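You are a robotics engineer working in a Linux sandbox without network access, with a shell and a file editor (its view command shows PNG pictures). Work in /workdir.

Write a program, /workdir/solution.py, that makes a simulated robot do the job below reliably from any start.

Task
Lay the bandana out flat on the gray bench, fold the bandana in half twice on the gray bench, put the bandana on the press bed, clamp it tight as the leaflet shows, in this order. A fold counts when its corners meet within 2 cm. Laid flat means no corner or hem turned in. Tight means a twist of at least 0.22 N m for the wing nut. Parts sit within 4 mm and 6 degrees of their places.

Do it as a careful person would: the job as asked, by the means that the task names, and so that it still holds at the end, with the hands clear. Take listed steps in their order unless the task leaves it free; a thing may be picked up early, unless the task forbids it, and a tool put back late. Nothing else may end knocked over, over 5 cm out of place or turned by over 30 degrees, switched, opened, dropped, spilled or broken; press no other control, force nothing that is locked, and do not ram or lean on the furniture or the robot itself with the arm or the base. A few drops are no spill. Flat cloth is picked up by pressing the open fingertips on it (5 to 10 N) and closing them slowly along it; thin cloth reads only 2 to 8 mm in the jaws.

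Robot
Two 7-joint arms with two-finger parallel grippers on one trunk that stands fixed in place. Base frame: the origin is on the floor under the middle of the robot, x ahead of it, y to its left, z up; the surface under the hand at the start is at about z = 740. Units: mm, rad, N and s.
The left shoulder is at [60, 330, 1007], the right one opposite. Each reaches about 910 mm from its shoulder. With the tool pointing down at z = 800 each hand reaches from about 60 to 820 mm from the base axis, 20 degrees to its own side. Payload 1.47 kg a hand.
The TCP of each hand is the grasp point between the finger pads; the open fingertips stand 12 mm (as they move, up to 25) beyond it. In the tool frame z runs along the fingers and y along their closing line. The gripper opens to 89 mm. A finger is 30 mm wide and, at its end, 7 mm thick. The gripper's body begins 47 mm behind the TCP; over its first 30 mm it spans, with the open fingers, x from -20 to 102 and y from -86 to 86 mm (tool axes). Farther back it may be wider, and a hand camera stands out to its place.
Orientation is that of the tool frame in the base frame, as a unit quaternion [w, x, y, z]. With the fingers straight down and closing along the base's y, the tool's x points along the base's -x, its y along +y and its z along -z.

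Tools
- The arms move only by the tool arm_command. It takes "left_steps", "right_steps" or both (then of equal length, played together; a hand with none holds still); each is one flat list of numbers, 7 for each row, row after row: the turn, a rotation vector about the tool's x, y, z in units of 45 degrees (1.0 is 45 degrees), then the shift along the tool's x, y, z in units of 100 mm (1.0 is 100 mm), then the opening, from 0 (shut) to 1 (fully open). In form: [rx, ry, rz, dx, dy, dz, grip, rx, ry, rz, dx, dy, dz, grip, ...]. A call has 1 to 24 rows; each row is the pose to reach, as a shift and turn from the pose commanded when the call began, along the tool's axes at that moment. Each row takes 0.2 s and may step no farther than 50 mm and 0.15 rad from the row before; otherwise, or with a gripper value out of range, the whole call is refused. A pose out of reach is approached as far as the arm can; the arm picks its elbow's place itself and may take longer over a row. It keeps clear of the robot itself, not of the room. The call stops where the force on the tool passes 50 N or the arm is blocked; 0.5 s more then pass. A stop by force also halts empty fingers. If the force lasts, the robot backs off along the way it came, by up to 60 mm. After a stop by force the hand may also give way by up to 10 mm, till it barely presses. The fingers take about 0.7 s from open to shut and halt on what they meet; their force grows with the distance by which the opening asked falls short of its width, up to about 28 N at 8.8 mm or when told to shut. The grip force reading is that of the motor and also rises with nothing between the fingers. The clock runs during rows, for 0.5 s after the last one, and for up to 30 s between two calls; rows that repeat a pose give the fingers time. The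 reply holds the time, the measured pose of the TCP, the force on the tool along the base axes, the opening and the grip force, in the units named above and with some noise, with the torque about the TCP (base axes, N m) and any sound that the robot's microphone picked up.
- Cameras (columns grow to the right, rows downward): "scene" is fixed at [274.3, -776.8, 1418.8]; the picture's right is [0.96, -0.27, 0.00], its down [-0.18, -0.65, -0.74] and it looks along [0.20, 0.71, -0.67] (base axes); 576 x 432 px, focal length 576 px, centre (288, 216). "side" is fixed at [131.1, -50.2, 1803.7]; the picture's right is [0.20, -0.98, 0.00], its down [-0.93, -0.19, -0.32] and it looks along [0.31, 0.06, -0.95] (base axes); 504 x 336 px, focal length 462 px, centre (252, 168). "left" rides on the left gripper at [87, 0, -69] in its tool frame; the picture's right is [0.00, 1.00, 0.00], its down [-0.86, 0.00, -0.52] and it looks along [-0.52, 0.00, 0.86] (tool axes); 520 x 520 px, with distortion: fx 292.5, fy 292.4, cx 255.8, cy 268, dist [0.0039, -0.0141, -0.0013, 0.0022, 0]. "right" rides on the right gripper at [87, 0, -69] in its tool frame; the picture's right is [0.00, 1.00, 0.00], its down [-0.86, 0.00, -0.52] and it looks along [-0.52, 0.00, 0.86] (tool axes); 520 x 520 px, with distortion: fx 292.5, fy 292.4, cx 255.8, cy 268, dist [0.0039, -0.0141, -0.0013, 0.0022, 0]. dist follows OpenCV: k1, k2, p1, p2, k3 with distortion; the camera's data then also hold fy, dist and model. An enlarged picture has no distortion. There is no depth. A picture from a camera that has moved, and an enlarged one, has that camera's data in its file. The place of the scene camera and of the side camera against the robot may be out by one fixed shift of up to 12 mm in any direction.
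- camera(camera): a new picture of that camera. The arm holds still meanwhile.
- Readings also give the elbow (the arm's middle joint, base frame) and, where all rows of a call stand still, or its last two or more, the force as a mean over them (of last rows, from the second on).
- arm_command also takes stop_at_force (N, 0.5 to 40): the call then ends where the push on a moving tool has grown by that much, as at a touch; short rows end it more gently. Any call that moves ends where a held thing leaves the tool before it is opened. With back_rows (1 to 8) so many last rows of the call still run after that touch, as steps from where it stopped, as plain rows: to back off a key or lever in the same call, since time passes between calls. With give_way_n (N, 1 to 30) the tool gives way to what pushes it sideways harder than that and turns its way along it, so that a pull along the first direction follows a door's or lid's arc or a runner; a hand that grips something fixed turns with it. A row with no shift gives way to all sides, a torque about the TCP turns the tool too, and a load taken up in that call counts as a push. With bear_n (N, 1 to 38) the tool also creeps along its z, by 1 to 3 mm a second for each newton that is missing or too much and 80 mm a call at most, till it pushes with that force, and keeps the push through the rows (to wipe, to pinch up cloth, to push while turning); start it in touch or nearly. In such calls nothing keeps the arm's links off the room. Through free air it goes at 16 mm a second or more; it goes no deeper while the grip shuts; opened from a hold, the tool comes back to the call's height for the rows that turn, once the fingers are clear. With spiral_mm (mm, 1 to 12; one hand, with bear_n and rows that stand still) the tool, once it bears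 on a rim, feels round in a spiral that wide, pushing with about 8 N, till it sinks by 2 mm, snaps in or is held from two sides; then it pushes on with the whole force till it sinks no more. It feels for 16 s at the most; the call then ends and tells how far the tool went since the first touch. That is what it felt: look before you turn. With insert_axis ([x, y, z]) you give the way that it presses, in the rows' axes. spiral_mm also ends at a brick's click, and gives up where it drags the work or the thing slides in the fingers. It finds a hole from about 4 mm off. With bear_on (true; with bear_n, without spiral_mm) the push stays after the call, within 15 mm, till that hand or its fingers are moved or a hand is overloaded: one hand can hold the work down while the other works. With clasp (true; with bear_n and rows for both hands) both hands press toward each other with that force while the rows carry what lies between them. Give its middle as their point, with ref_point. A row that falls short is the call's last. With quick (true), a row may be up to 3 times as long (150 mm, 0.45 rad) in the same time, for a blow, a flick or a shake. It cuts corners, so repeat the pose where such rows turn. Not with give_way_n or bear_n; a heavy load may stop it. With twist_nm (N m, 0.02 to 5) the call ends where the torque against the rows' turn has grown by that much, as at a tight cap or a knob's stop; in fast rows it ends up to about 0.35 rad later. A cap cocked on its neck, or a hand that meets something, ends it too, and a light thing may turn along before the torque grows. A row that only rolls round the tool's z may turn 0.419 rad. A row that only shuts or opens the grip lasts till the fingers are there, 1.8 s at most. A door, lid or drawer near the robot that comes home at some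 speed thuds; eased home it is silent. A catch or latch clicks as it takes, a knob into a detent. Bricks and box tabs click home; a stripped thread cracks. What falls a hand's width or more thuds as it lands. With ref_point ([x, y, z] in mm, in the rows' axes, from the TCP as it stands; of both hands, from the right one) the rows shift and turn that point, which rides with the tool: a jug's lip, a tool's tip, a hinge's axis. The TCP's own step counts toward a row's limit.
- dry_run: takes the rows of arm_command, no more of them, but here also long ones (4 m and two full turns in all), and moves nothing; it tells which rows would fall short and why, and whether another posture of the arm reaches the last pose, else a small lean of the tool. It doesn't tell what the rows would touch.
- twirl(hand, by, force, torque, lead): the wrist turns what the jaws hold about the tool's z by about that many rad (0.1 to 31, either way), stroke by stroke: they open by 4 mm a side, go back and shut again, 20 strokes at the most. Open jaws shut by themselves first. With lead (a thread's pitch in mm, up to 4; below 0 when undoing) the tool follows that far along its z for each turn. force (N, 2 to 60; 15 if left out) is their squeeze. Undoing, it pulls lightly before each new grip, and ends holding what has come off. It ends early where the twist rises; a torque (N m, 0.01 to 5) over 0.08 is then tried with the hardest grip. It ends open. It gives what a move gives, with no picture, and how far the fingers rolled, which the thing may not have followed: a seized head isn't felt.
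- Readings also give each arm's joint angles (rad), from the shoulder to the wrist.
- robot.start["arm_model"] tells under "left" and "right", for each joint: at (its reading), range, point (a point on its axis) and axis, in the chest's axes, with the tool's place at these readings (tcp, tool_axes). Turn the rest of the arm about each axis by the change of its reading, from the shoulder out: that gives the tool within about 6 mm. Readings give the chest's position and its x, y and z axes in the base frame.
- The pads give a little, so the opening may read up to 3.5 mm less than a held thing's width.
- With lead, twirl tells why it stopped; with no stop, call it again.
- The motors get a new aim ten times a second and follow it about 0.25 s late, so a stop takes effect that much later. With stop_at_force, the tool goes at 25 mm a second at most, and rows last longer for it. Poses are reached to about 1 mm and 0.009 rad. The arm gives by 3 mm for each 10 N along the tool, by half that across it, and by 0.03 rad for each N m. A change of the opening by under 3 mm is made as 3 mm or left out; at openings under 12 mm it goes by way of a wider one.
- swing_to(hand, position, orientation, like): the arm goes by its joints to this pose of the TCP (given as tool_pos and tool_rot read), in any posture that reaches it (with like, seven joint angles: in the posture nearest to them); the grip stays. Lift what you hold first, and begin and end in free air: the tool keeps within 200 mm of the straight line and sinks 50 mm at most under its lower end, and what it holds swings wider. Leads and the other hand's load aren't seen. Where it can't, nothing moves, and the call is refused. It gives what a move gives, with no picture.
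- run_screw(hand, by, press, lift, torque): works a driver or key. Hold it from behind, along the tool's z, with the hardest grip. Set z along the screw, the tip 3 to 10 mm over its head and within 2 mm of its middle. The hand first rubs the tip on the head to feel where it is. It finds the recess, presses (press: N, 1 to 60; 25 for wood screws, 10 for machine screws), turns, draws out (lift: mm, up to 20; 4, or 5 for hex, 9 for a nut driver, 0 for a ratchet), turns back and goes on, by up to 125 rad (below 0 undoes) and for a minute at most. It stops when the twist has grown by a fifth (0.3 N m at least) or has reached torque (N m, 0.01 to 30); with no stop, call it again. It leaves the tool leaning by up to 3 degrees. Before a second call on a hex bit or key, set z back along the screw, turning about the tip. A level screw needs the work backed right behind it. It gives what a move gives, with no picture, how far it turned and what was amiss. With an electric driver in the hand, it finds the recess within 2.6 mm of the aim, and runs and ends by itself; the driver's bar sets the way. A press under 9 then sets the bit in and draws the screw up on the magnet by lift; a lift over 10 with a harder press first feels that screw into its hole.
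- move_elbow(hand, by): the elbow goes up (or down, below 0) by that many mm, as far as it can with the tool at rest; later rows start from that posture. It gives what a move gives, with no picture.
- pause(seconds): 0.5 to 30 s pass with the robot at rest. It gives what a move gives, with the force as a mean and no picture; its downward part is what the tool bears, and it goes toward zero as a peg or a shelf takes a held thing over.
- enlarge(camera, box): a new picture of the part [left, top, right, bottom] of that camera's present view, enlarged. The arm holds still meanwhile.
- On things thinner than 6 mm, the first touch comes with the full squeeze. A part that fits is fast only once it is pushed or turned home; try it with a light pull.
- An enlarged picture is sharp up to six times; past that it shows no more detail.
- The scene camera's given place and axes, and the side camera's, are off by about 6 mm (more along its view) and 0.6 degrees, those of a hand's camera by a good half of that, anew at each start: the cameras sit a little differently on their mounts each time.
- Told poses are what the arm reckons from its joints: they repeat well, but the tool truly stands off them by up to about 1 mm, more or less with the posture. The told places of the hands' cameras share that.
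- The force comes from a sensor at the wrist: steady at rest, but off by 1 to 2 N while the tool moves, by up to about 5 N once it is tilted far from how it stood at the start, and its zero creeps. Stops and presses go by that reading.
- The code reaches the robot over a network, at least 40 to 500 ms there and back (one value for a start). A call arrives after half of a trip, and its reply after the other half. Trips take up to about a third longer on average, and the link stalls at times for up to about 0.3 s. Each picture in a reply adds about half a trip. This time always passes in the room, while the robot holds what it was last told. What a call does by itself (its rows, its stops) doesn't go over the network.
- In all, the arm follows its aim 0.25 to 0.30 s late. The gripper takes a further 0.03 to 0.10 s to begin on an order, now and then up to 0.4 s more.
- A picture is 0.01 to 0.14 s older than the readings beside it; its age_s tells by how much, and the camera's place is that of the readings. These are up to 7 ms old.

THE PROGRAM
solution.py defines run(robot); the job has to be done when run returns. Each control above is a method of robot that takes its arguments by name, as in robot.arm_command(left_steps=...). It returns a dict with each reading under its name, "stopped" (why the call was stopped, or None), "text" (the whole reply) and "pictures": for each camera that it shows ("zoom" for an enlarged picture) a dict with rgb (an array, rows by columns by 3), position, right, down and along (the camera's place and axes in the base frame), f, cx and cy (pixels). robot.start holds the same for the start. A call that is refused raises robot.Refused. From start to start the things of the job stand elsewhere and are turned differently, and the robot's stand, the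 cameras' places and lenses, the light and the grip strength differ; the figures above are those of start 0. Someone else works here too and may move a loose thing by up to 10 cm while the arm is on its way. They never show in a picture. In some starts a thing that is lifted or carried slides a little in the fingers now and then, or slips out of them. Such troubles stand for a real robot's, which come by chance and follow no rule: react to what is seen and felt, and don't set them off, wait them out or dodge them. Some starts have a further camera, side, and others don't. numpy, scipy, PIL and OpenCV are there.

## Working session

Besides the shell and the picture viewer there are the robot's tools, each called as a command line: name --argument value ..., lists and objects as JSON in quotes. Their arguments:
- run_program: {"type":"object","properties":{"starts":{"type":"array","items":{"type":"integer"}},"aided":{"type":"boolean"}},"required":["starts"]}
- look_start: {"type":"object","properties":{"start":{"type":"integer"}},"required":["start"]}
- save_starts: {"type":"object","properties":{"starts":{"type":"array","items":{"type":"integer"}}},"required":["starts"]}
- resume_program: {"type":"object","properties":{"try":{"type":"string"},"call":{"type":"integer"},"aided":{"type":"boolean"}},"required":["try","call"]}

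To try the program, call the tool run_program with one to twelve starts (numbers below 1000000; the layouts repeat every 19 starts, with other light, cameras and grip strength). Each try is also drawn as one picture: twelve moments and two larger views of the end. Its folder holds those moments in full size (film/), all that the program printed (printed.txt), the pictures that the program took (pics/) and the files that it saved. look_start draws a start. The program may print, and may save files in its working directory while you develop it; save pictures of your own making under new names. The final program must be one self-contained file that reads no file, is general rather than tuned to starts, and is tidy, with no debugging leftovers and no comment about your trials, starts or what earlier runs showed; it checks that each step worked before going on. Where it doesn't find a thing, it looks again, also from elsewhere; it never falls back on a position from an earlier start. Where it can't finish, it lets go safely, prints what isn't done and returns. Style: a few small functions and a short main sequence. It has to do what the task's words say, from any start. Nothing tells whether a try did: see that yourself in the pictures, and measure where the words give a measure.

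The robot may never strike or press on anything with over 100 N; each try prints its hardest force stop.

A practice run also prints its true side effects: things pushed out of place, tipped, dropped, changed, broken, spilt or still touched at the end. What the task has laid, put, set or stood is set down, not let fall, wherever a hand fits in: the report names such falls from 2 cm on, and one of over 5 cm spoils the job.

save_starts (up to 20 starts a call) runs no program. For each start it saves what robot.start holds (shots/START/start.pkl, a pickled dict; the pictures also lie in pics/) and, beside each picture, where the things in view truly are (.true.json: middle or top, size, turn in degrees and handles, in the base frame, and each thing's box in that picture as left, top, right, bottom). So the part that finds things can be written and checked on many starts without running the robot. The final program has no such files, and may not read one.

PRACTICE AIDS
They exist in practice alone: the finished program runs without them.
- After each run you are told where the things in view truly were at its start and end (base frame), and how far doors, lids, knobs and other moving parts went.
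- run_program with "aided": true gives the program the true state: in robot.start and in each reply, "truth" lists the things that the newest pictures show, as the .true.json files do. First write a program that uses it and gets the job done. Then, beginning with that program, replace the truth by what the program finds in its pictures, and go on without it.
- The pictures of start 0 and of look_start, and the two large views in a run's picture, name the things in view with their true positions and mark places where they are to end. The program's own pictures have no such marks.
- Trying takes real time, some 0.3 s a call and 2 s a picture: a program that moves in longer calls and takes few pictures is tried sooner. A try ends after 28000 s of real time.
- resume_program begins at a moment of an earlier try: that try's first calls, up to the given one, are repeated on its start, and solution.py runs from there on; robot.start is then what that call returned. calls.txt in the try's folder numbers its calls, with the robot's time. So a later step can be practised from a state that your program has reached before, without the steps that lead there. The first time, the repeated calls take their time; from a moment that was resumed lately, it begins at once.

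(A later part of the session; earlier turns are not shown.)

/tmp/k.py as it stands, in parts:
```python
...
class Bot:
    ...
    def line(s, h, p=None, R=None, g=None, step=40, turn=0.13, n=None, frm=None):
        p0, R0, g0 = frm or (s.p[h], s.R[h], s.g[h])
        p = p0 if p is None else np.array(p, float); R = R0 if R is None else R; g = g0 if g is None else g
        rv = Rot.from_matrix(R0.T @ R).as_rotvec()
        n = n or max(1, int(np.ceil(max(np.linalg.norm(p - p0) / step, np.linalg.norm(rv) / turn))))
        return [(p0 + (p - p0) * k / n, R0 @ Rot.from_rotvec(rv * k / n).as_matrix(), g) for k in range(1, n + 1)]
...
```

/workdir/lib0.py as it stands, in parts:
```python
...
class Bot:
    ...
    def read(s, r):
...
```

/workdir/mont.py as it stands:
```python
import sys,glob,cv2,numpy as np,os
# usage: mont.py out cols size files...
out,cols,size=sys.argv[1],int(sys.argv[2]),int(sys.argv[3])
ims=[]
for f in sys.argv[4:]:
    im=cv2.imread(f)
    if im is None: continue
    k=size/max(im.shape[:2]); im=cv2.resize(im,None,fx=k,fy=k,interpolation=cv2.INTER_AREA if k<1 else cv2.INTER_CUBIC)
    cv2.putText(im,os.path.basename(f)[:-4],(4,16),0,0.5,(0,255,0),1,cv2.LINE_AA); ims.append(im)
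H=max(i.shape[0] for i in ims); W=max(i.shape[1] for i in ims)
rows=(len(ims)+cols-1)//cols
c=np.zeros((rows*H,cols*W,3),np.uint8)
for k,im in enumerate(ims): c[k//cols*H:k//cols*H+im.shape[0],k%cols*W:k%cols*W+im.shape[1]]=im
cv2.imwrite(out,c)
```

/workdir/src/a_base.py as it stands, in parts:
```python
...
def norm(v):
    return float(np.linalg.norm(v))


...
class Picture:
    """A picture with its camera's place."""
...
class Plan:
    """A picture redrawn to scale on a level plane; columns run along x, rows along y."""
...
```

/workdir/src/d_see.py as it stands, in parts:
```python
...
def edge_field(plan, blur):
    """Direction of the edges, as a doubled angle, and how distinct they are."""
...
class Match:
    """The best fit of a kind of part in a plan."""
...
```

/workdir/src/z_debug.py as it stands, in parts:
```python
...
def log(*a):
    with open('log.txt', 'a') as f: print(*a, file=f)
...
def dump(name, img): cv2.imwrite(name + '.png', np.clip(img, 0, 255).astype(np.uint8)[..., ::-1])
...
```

View /workdir/v/a.png

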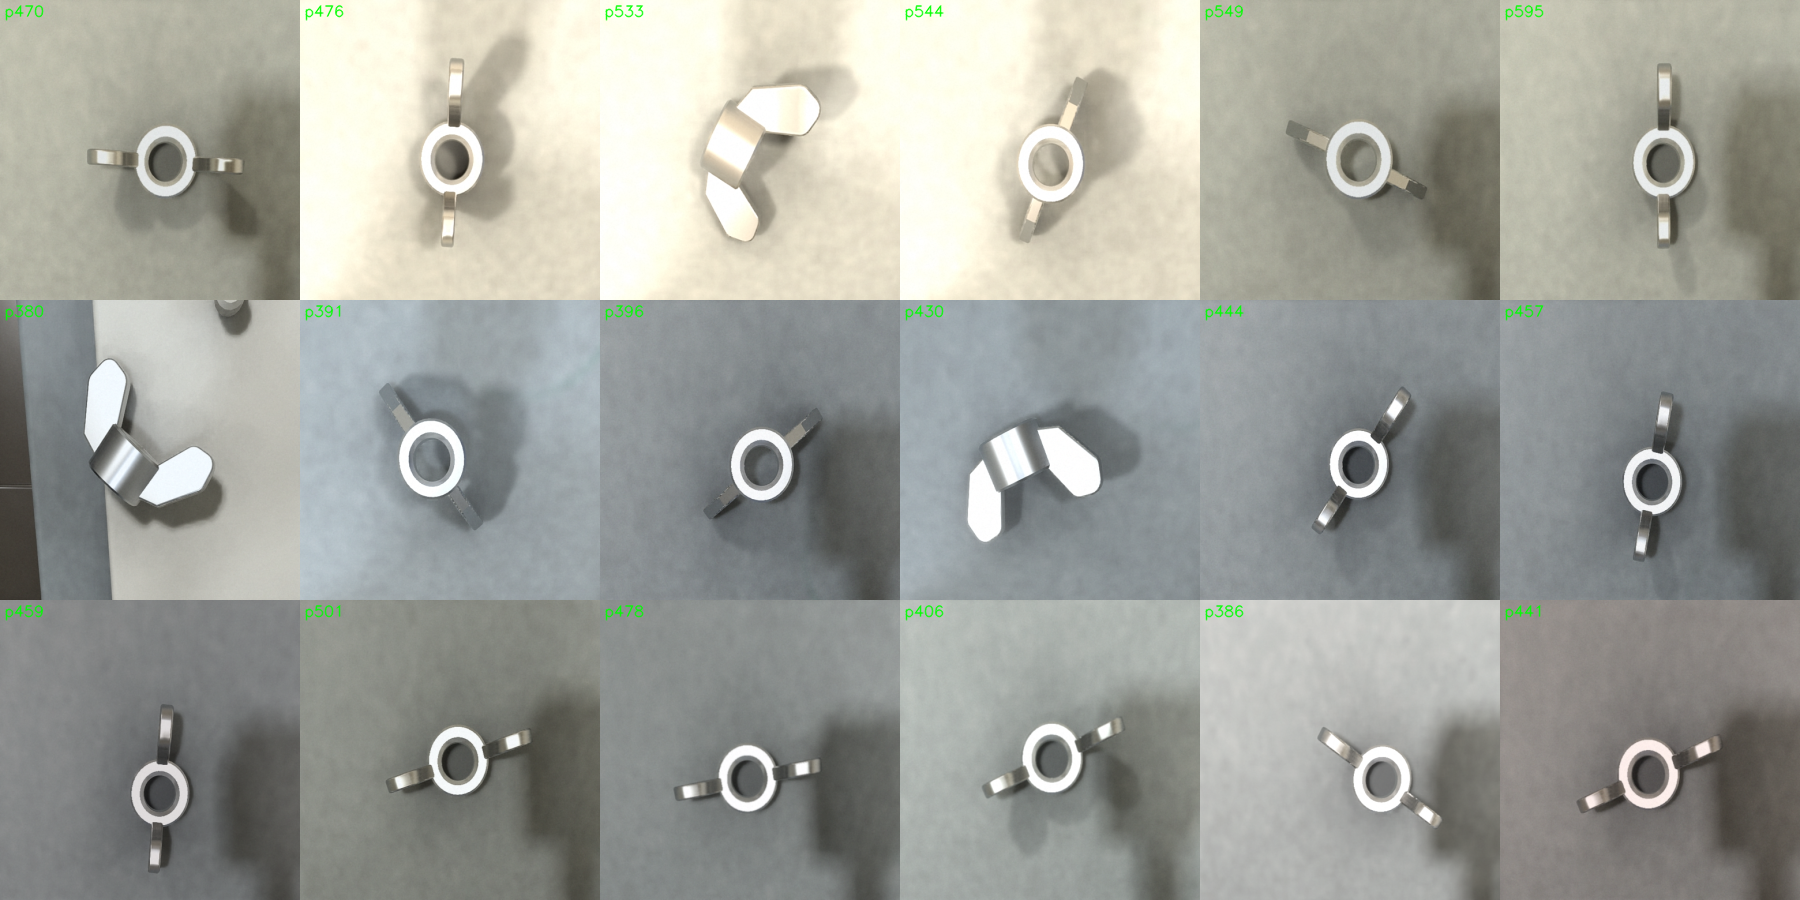

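```bash
cd /workdir && cat > t10.py <<'E'
import pickle,cv2,numpy as np,sys,glob,re
sys.path.insert(0,'/workdir'); import solution as S
def load(d,n):
    p,truth,kw,_=pickle.load(open(f'{d}/p{n:03d}.pkl','rb')); p['rgb']=cv2.imread(f'{d}/p{n:03d}.png')[...,::-1].copy(); return S.Picture(p),truth
out=[]
for d in sorted(glob.glob('runs/03[3-9]_*')+glob.glob('runs/04[02]_*')):
    try: L=open(d+'/log.txt').read().split('\n')
    except: continue
    n=None; z=None
    for l in L:
        m=re.match(r'(\d+) pic',l)
        if m: n=int(m.group(1))
        m=re.match(r'CLOSER (\w+) nut ([\d.]+) \[\s*([-\d.]+)\s+([-\d.]+)\s*\] off ([\d.]+) (\d+) (\d) ([\d.]+)',l)
        if m and float(m.group(2))>0.36: out.append((d,n,m.group(1),float(m.group(2)),float(m.group(3)),float(m.group(4)),float(m.group(5)),int(m.group(6)),int(m.group(7))))
print(len(out), [sum(o[-1]==k for o in out) for k in range(4)])
pickle.dump(out,open('nuts.pkl','wb'))
E
python3 t10.py; cat > t11.py <<'E'
import pickle,cv2,numpy as np,sys
sys.path.insert(0,'/workdir'); import solution as S
from t10 import load
out=pickle.load(open('nuts.pkl','rb')); tiles=[]
for d,n,h,sc,x,y,off,ang,k in out:
    if k not in (1,2): continue
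    pic,t=load(d,n)
    z=751 if h=='right' else 748
    # undo lens shift: find the ring near the logged place
    plan=S.Plan(pic,[x,y],30,z,3); m=S.Match(plan,'wings',sizes=(0.955,1.005))
    r=np.linalg.norm(plan.grid-m.xy,axis=2); ring=np.median(plan.light[(r>5.8)&(r<7.2)]); hole=np.median(plan.light[r<3]); hl=np.percentile(plan.light[r<4],20); around=np.median(plan.light[(r>11)&(r<25)])
    tt=[q for q in t if q['name']=='wing nut' and np.hypot(q['centre'][0]-x,q['centre'][1]-y)<25]
    tiles.append((hole/around,plan,'%s %d%s'%(d[6:8]+d[14:],n,h[0]),'k%d %.2f %.2f'%(k,hole/around,hl/around),str(tt[0]['tilt']) if tt else ''))
tiles.sort(key=lambda t:-t[0]); ims=[]
for _,plan,a,b,c in tiles:
    im=np.ascontiguousarray(plan.rgb.clip(0,255).astype(np.uint8)[20:160,20:160,::-1])
    for i,s in enumerate((a,b,c)): cv2.putText(im,s,(2,(12,134,26)[i]),0,0.4,(0,255,0),1)
    ims.append(im)
while len(ims)%13: ims.append(ims[0]*0)
cv2.imwrite('v/a.png',np.vstack([np.hstack(ims[i:i+13]) for i in range(0,len(ims),13)])); print(len(tiles))
E
time python3 t11.py
```

```text
298 [92, 144, 58, 4]
298 [92, 144, 58, 4]
202
real	1m30.757s
user	1m29.141s
sys	0m1.332s
```

View /workdir/v/a.png

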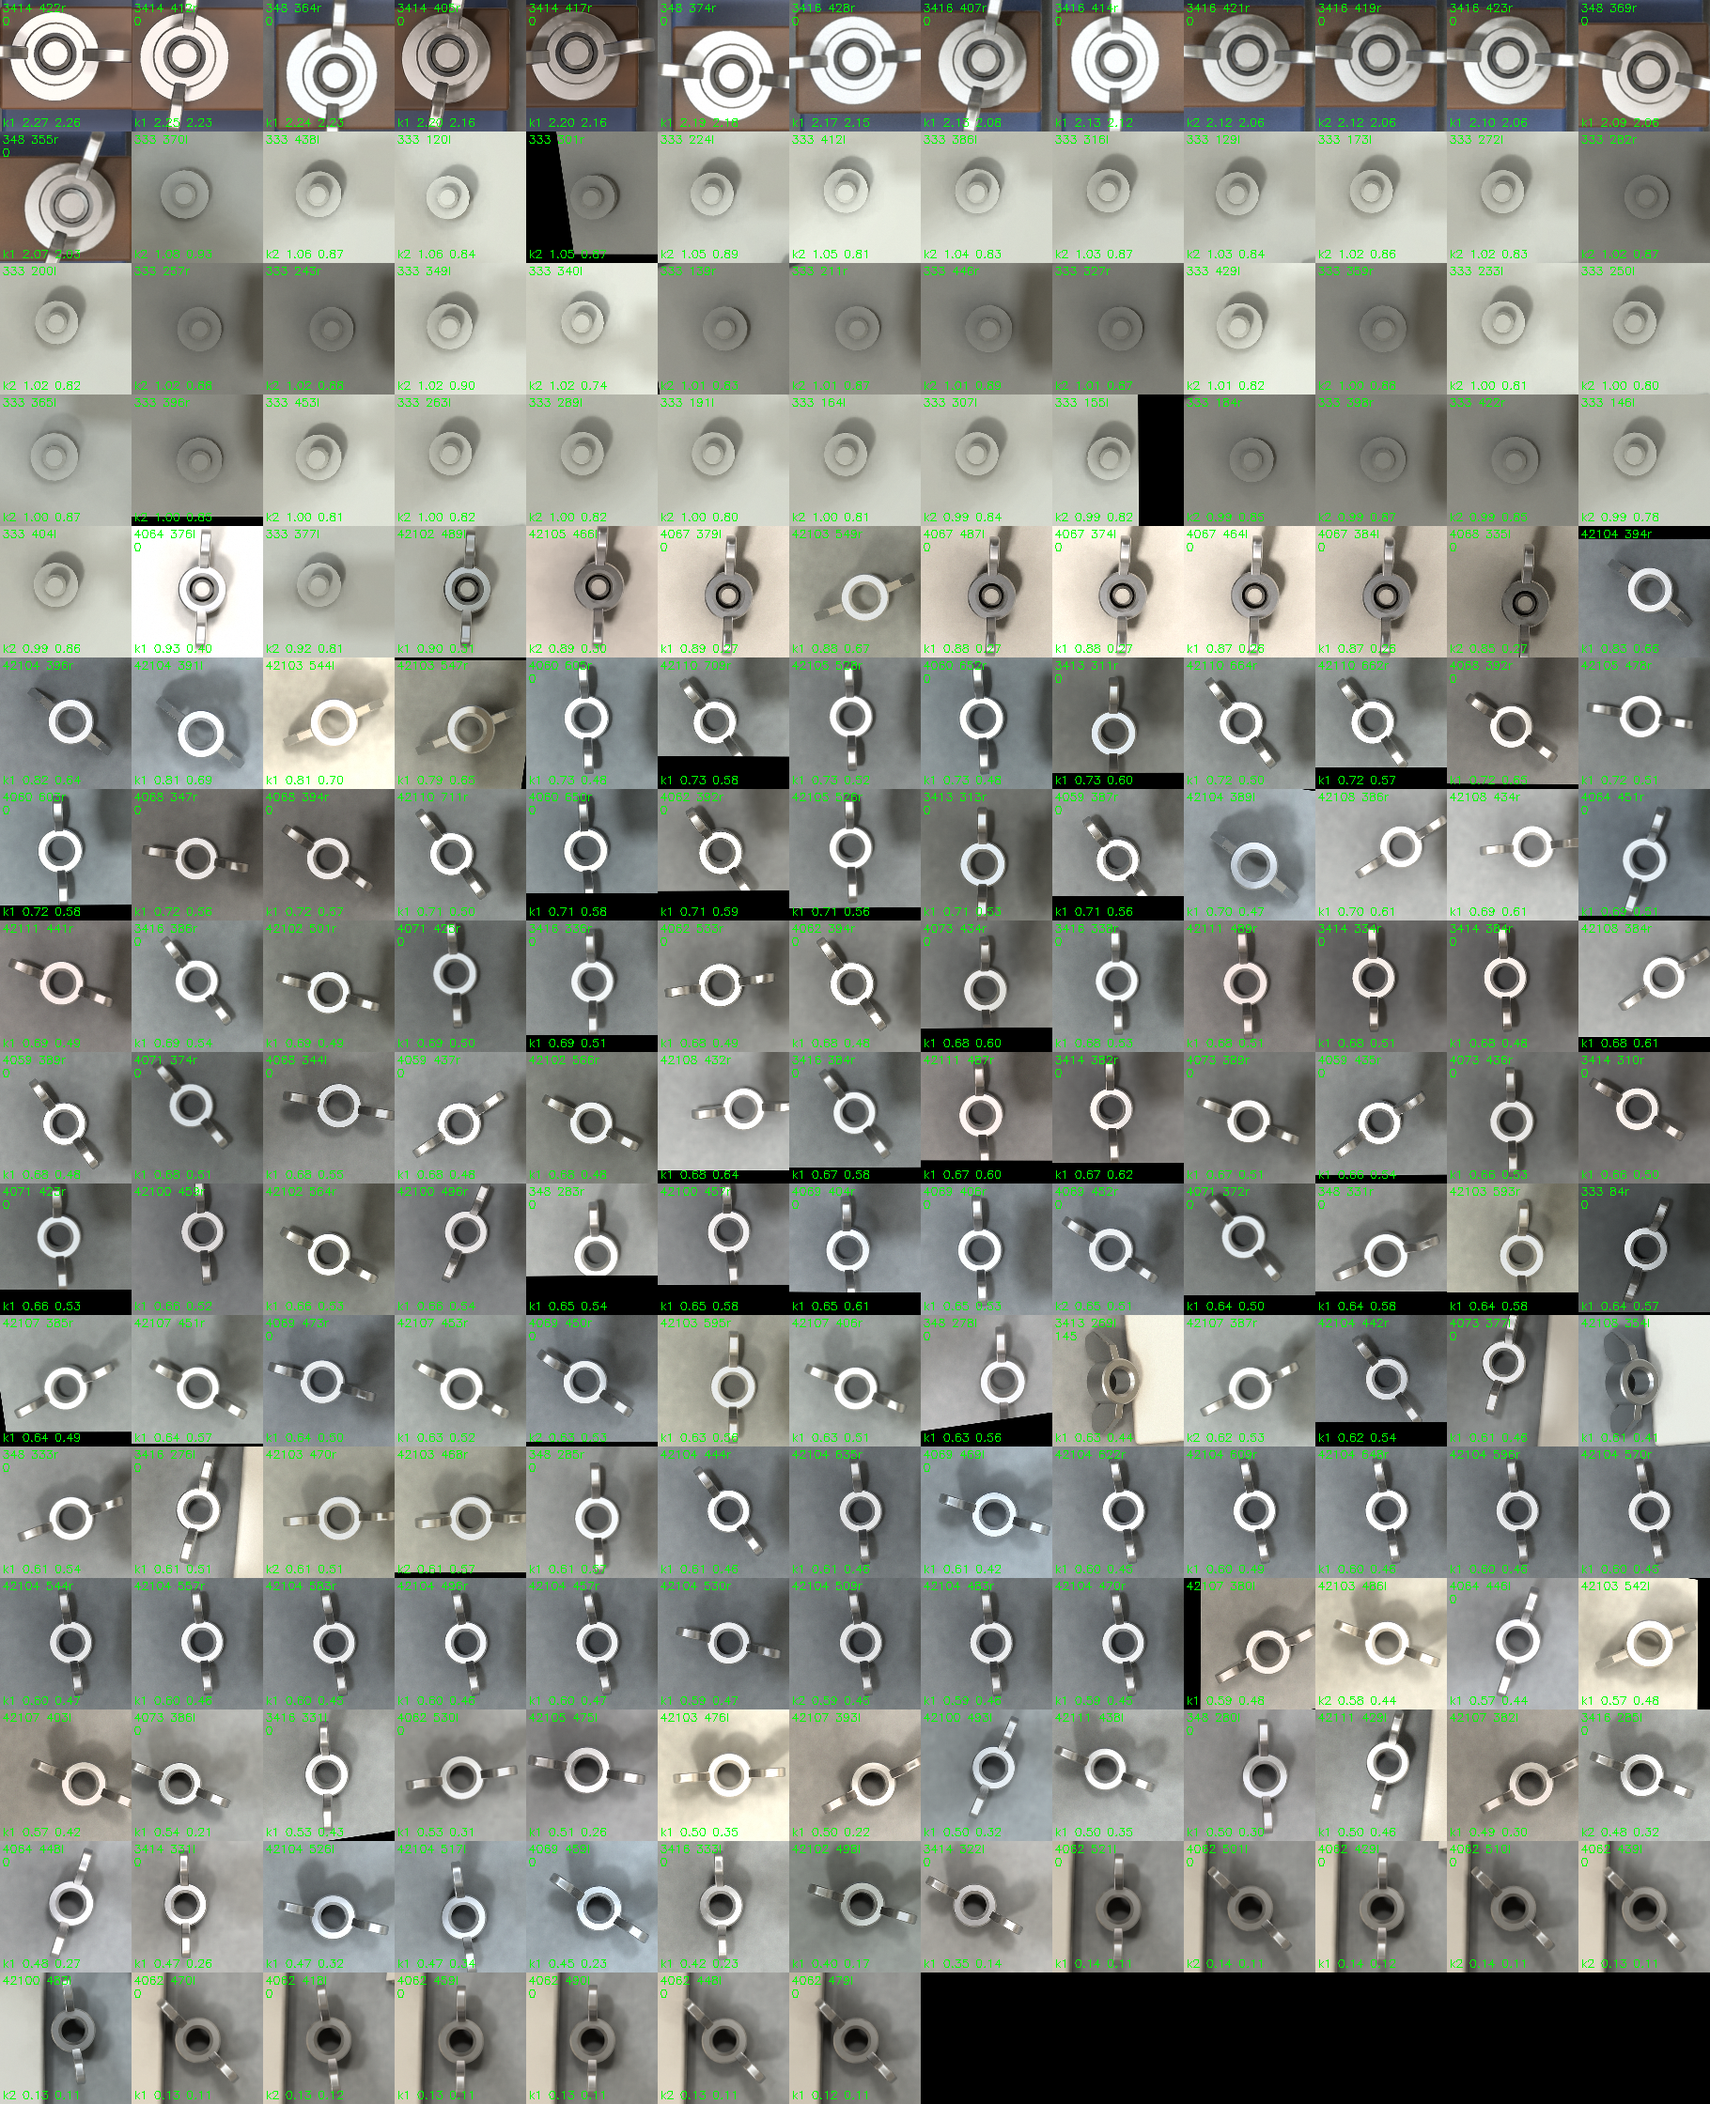

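```bash
cd /workdir && R=runs/042_start; ls ${R}106/film | tail -4; sed -n '/^262 /,/^298 /p' ${R}106/log.txt | grep -E 'pic|TILE|CLOSER|CHECK' | tr '\n' ';' | cut -c1-1500; echo; sed -n '/^425 /,/^441 /p' ${R}109/log.txt | cut -c1-170; python3 mont.py v/a.png 4 450 ${R}106/p262.png ${R}106/film/$(ls ${R}106/film | tail -1) ${R}106/film/$(ls ${R}106/film | tail -2 | head -1) ${R}109/p439.png ${R}109/p440.png ${R}109/p442.png ${R}109/p447.png ${R}109/p449.png
```

```text
08_349s.png
09_444s.png
10_584s.png
11_727s.png
262 pic r;TILE plate [0.5 1.6] 0.47 [ 542.  -286.9] 0;CHECK 0.47;TILE plate [0.5 1.6] 0.44 [ 524.5 -286.9] 0;CHECK 0.44;TILE plate [0.5 1.6] 0.42 [ 532.  -271.9] 6;CHECK 0.42;264 pic r;TILE plate [0. 0.] 0.49 [ 541.5 -286. ] 0;CHECK 0.49;267 pic r;CLOSER right hole 0.55 [ 393.  -285.8] off 8.5 0 0 1.04;269 pic r;CLOSER right hole 0.43 [ 398.2 -285.8] off 5.2 0 0 1.04;273 pic l;TILE plate [  0. 280.] 0.19 [ 541.5 -273.5] 4;275 pic l;TILE plate [  0. 480.] 0.00 [251.5 -86. ] -90;277 pic l;TILE plate [  0. 650.] 0.00 [251.5  84. ] -90;279 pic l;TILE plate [  0. 820.] -0.00 [251.5 254. ] -90;283 pic r;TILE plate [0. 0.] 0.51 [ 541.5 -286. ] 0;CHECK 0.51;286 pic r;CLOSER right hole 0.57 [ 393.5 -285.8] off 8.0 0 0 1.04;288 pic r;CLOSER right hole 0.42 [ 398.7 -285.8] off 5.2 0 0 1.04;292 pic l;TILE plate [  0. 280.] 0.20 [ 544.  -273.5] 2;294 pic l;TILE plate [  0. 480.] 0.00 [251.5 -86. ] -90;296 pic l;TILE plate [  0. 650.] 0.00 [251.5  84. ] -90;

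425 pic r
CLOSER right stud 0.86 [ 344.  -335.1] off 0.2 0 0 0.96
426 arm_c 1144.2 3827s  r[624.3, -421.8, 915.9] F[0.3, -0.8, 0.1] T-0.02 w40.2 q[ 0.4 -0.2 -1.8] e1259 
427 pic r
CLOSER right stud 0.90 [ 624.  -335.2] off 0.3 0 0 0.96
STUDS [array([ 344. , -335.1]), array([ 624. , -335.2])]
428 arm_c 1148.9 3834s  l[480.3, 217.8, 983.0] F[-0.5, -0.2, -0.9] T0.01 w39.8 q[-0.3  0.2  0.3] e1302 r[440.1, -596.5, 926.1] F[0.2, -0.7, 0.2] T-0.02 w40.2 q[ 0.  -0.4 
429 pic l
TILE washer [ 70. 555.] 0.68 [656.3 253.5] 0
430 pic l
CHECK 0.56
431 arm_c 1152.6 3840s  l[569.8, 253.7, 844.9] F[-0.2, 0.1, -0.6] T-0.01 w39.8 q[0.3 0.1 0.2] e1270 
432 pic l
CLOSER left washer 0.49 [656.  253.3] off 0.4 0 0 1.04
433 arm_c 1155.7 3844s  l[460.8, 234.0, 983.5] F[-0.5, -0.6, -1.0] T0.01 w39.8 q[-0.4  0.1  0.3] e1299 
434 pic l
TILE washer [ 50. 570.] 0.65 [595. 251.] 0
435 pic l
CHECK 0.67
436 arm_c 1159.1 3851s  l[508.4, 251.3, 845.1] F[-0.4, -0.1, -0.7] T0.0 w39.8 q[0.1 0.1 0.2] e1291 
437 pic l
CLOSER left washer 0.48 [593.9 253. ] off 2.3 0 0 0.96
438 arm_c 1162.5 3855s  l[640.4, 233.5, 983.1] F[-0.4, -0.5, -0.7] T0.02 w39.8 q[0.2 0.1 0.2] e1281 
439 pic l
TILE washer [230. 570.] 0.83 [651.3 252.2] 0
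440 pic l
CHECK 0.82
441 arm_c 1166.1 3860s  l[564.7, 251.8, 845.6] F[-0.1, -0.3, -0.4] T0.0 w39.8 q[0.3 0.1 0.2] e1273 
```

View /workdir/v/a.png

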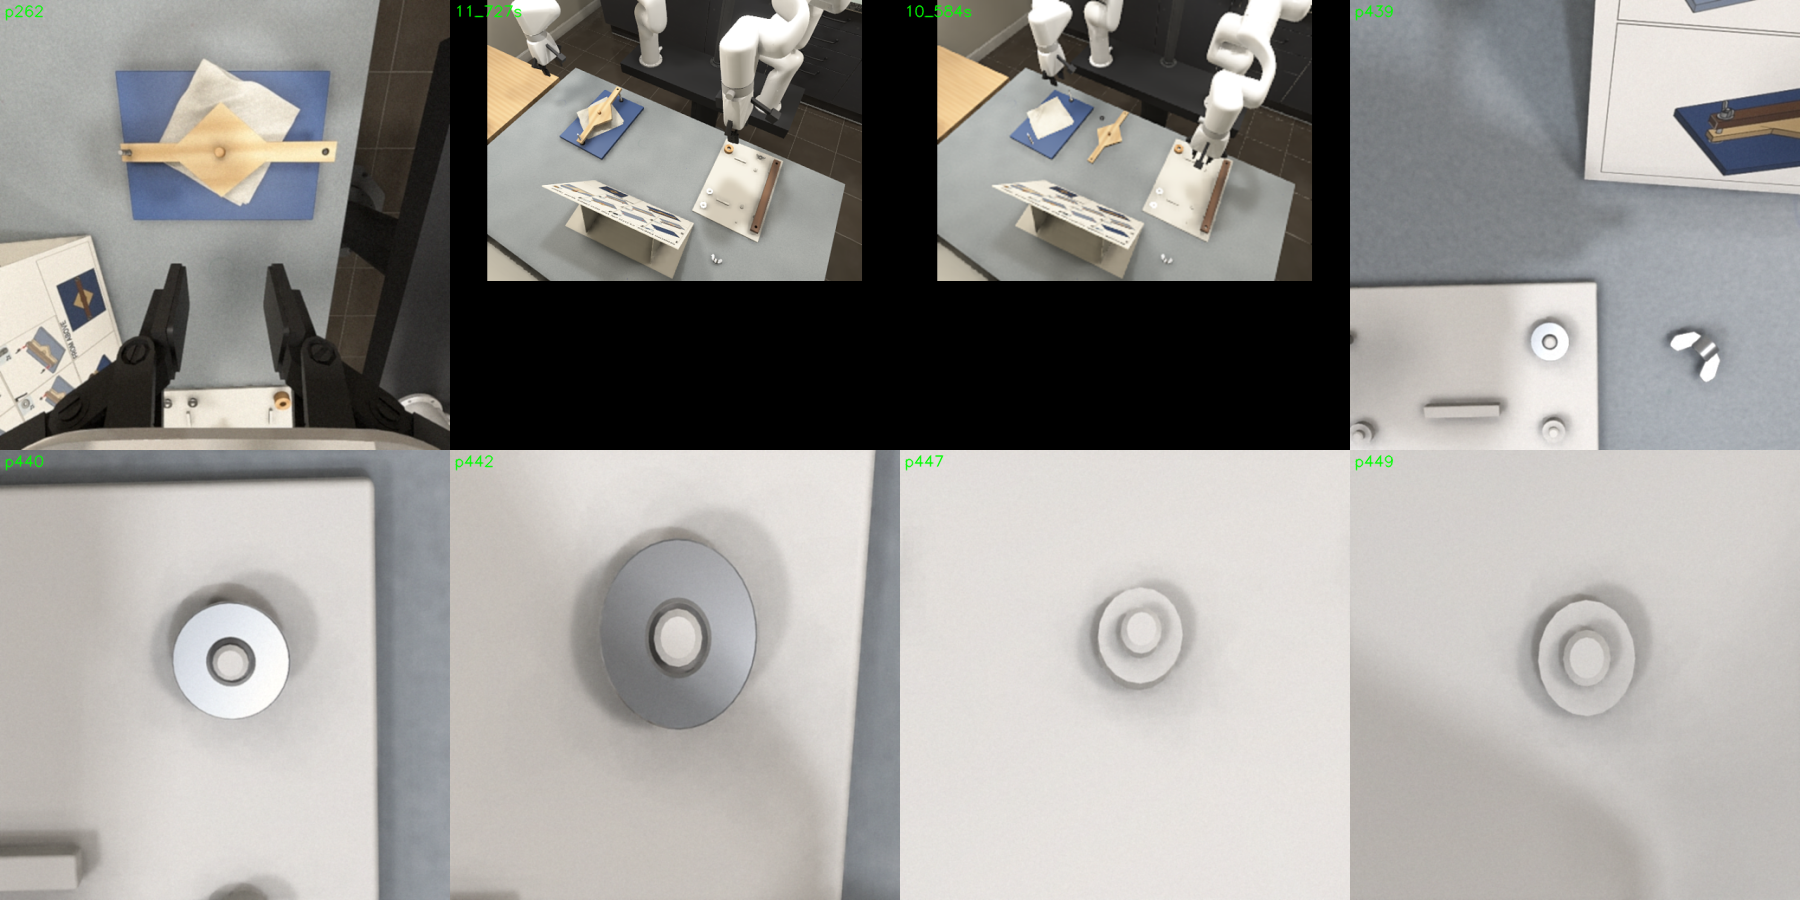

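```bash
cd /workdir && cat > t12.py <<'E'
import pickle,cv2,numpy as np,sys,glob,re
sys.path.insert(0,'/workdir'); import solution as S
def load(d,n):
    p,truth,kw,_=pickle.load(open(f'{d}/p{n:03d}.pkl','rb')); p['rgb']=cv2.imread(f'{d}/p{n:03d}.png')[...,::-1].copy(); return S.Picture(p),truth
tiles=[]
for d in sorted(glob.glob('runs/04[02]_*')):
    L=open(d+'/log.txt').read().split('\n'); n=None; cnt=0
    for l in L:
        m=re.match(r'(\d+) pic',l)
        if m: n=int(m.group(1))
        m=re.match(r'CLOSER left washer ([\d.]+) \[\s*([-\d.]+)\s+([-\d.]+)\s*\] off ([\d.]+) (\d+) (\d) ([\d.]+)',l)
        if m and cnt<6:
            cnt+=1
            pic,t=load(d,n); xy=[float(m.group(2)),float(m.group(3))]
            plan=S.Plan(pic,xy,24,754,6); w=S.Match(plan,'washer',sizes=(0.96,1.0,1.04))
            r=np.linalg.norm(plan.grid-w.xy,axis=2)
            f=S.edge_field(plan,2.0); f=f[...,0]+1j*f[...,1]; v=(plan.grid-w.xy)@[1,1j]; resp=(f*np.conj(-(v/np.maximum(abs(v),1e-6))**2)).real
            prof=[resp[(r>a-0.15)&(r<=a+0.15)].mean() for a in np.arange(3,14,0.25)]
            w2=S.Match(plan,'washer',sizes=(1.0,1.04,1.08))
            tiles.append((w.score,plan,'%s %d'%(d[6:8]+d[14:],n),'%.2f %.2f|%.2f %.2f'%(w.score,w.size,w2.score,w2.size),prof))
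tiles.sort(key=lambda t:-t[0]); ims=[]
for _,plan,a,b,prof in tiles:
    im=np.ascontiguousarray(cv2.resize(plan.rgb.clip(0,255).astype(np.uint8)[44:244,44:244,::-1],(170,170)))
    for i,s in enumerate((a,b)): cv2.putText(im,s,(2,(12,164)[i]),0,0.42,(0,0,255),1)
    g=np.full((50,170,3),255,np.uint8)
    for a in range(3,14): cv2.line(g,(int((a-3)*15.4),0),(int((a-3)*15.4),50),(200,200,200) if a%4 else (0,200,0),1)
    cv2.polylines(g,[np.int32([[i*3.85,48-46*p] for i,p in enumerate(prof)])],False,(0,0,0),1)
    ims.append(np.vstack([im,g]))
while len(ims)%10: ims.append(ims[0]*0)
cv2.imwrite('v/a.png',np.vstack([np.hstack(ims[i:i+10]) for i in range(0,len(ims),10)])); print(len(tiles))
E
time python3 t12.py; cat runs/04[02]_*/log.txt | grep '^CLOSER right washer' | awk '{print $4, $NF}' | sort | uniq -c | tr '\n' ';'
```

```text
52
      2 0.89 1.0;      2 0.90 1.0;      2 0.90 1.04;      4 0.91 1.0;      2 0.91 1.04;      5 0.92 1.0;      7 0.92 1.04;      5 0.93 1.0;      4 0.93 1.04;      2 0.94 1.0;      2 0.94 1.04;
real	0m4.957s
user	0m4.870s
sys	0m0.160s
```

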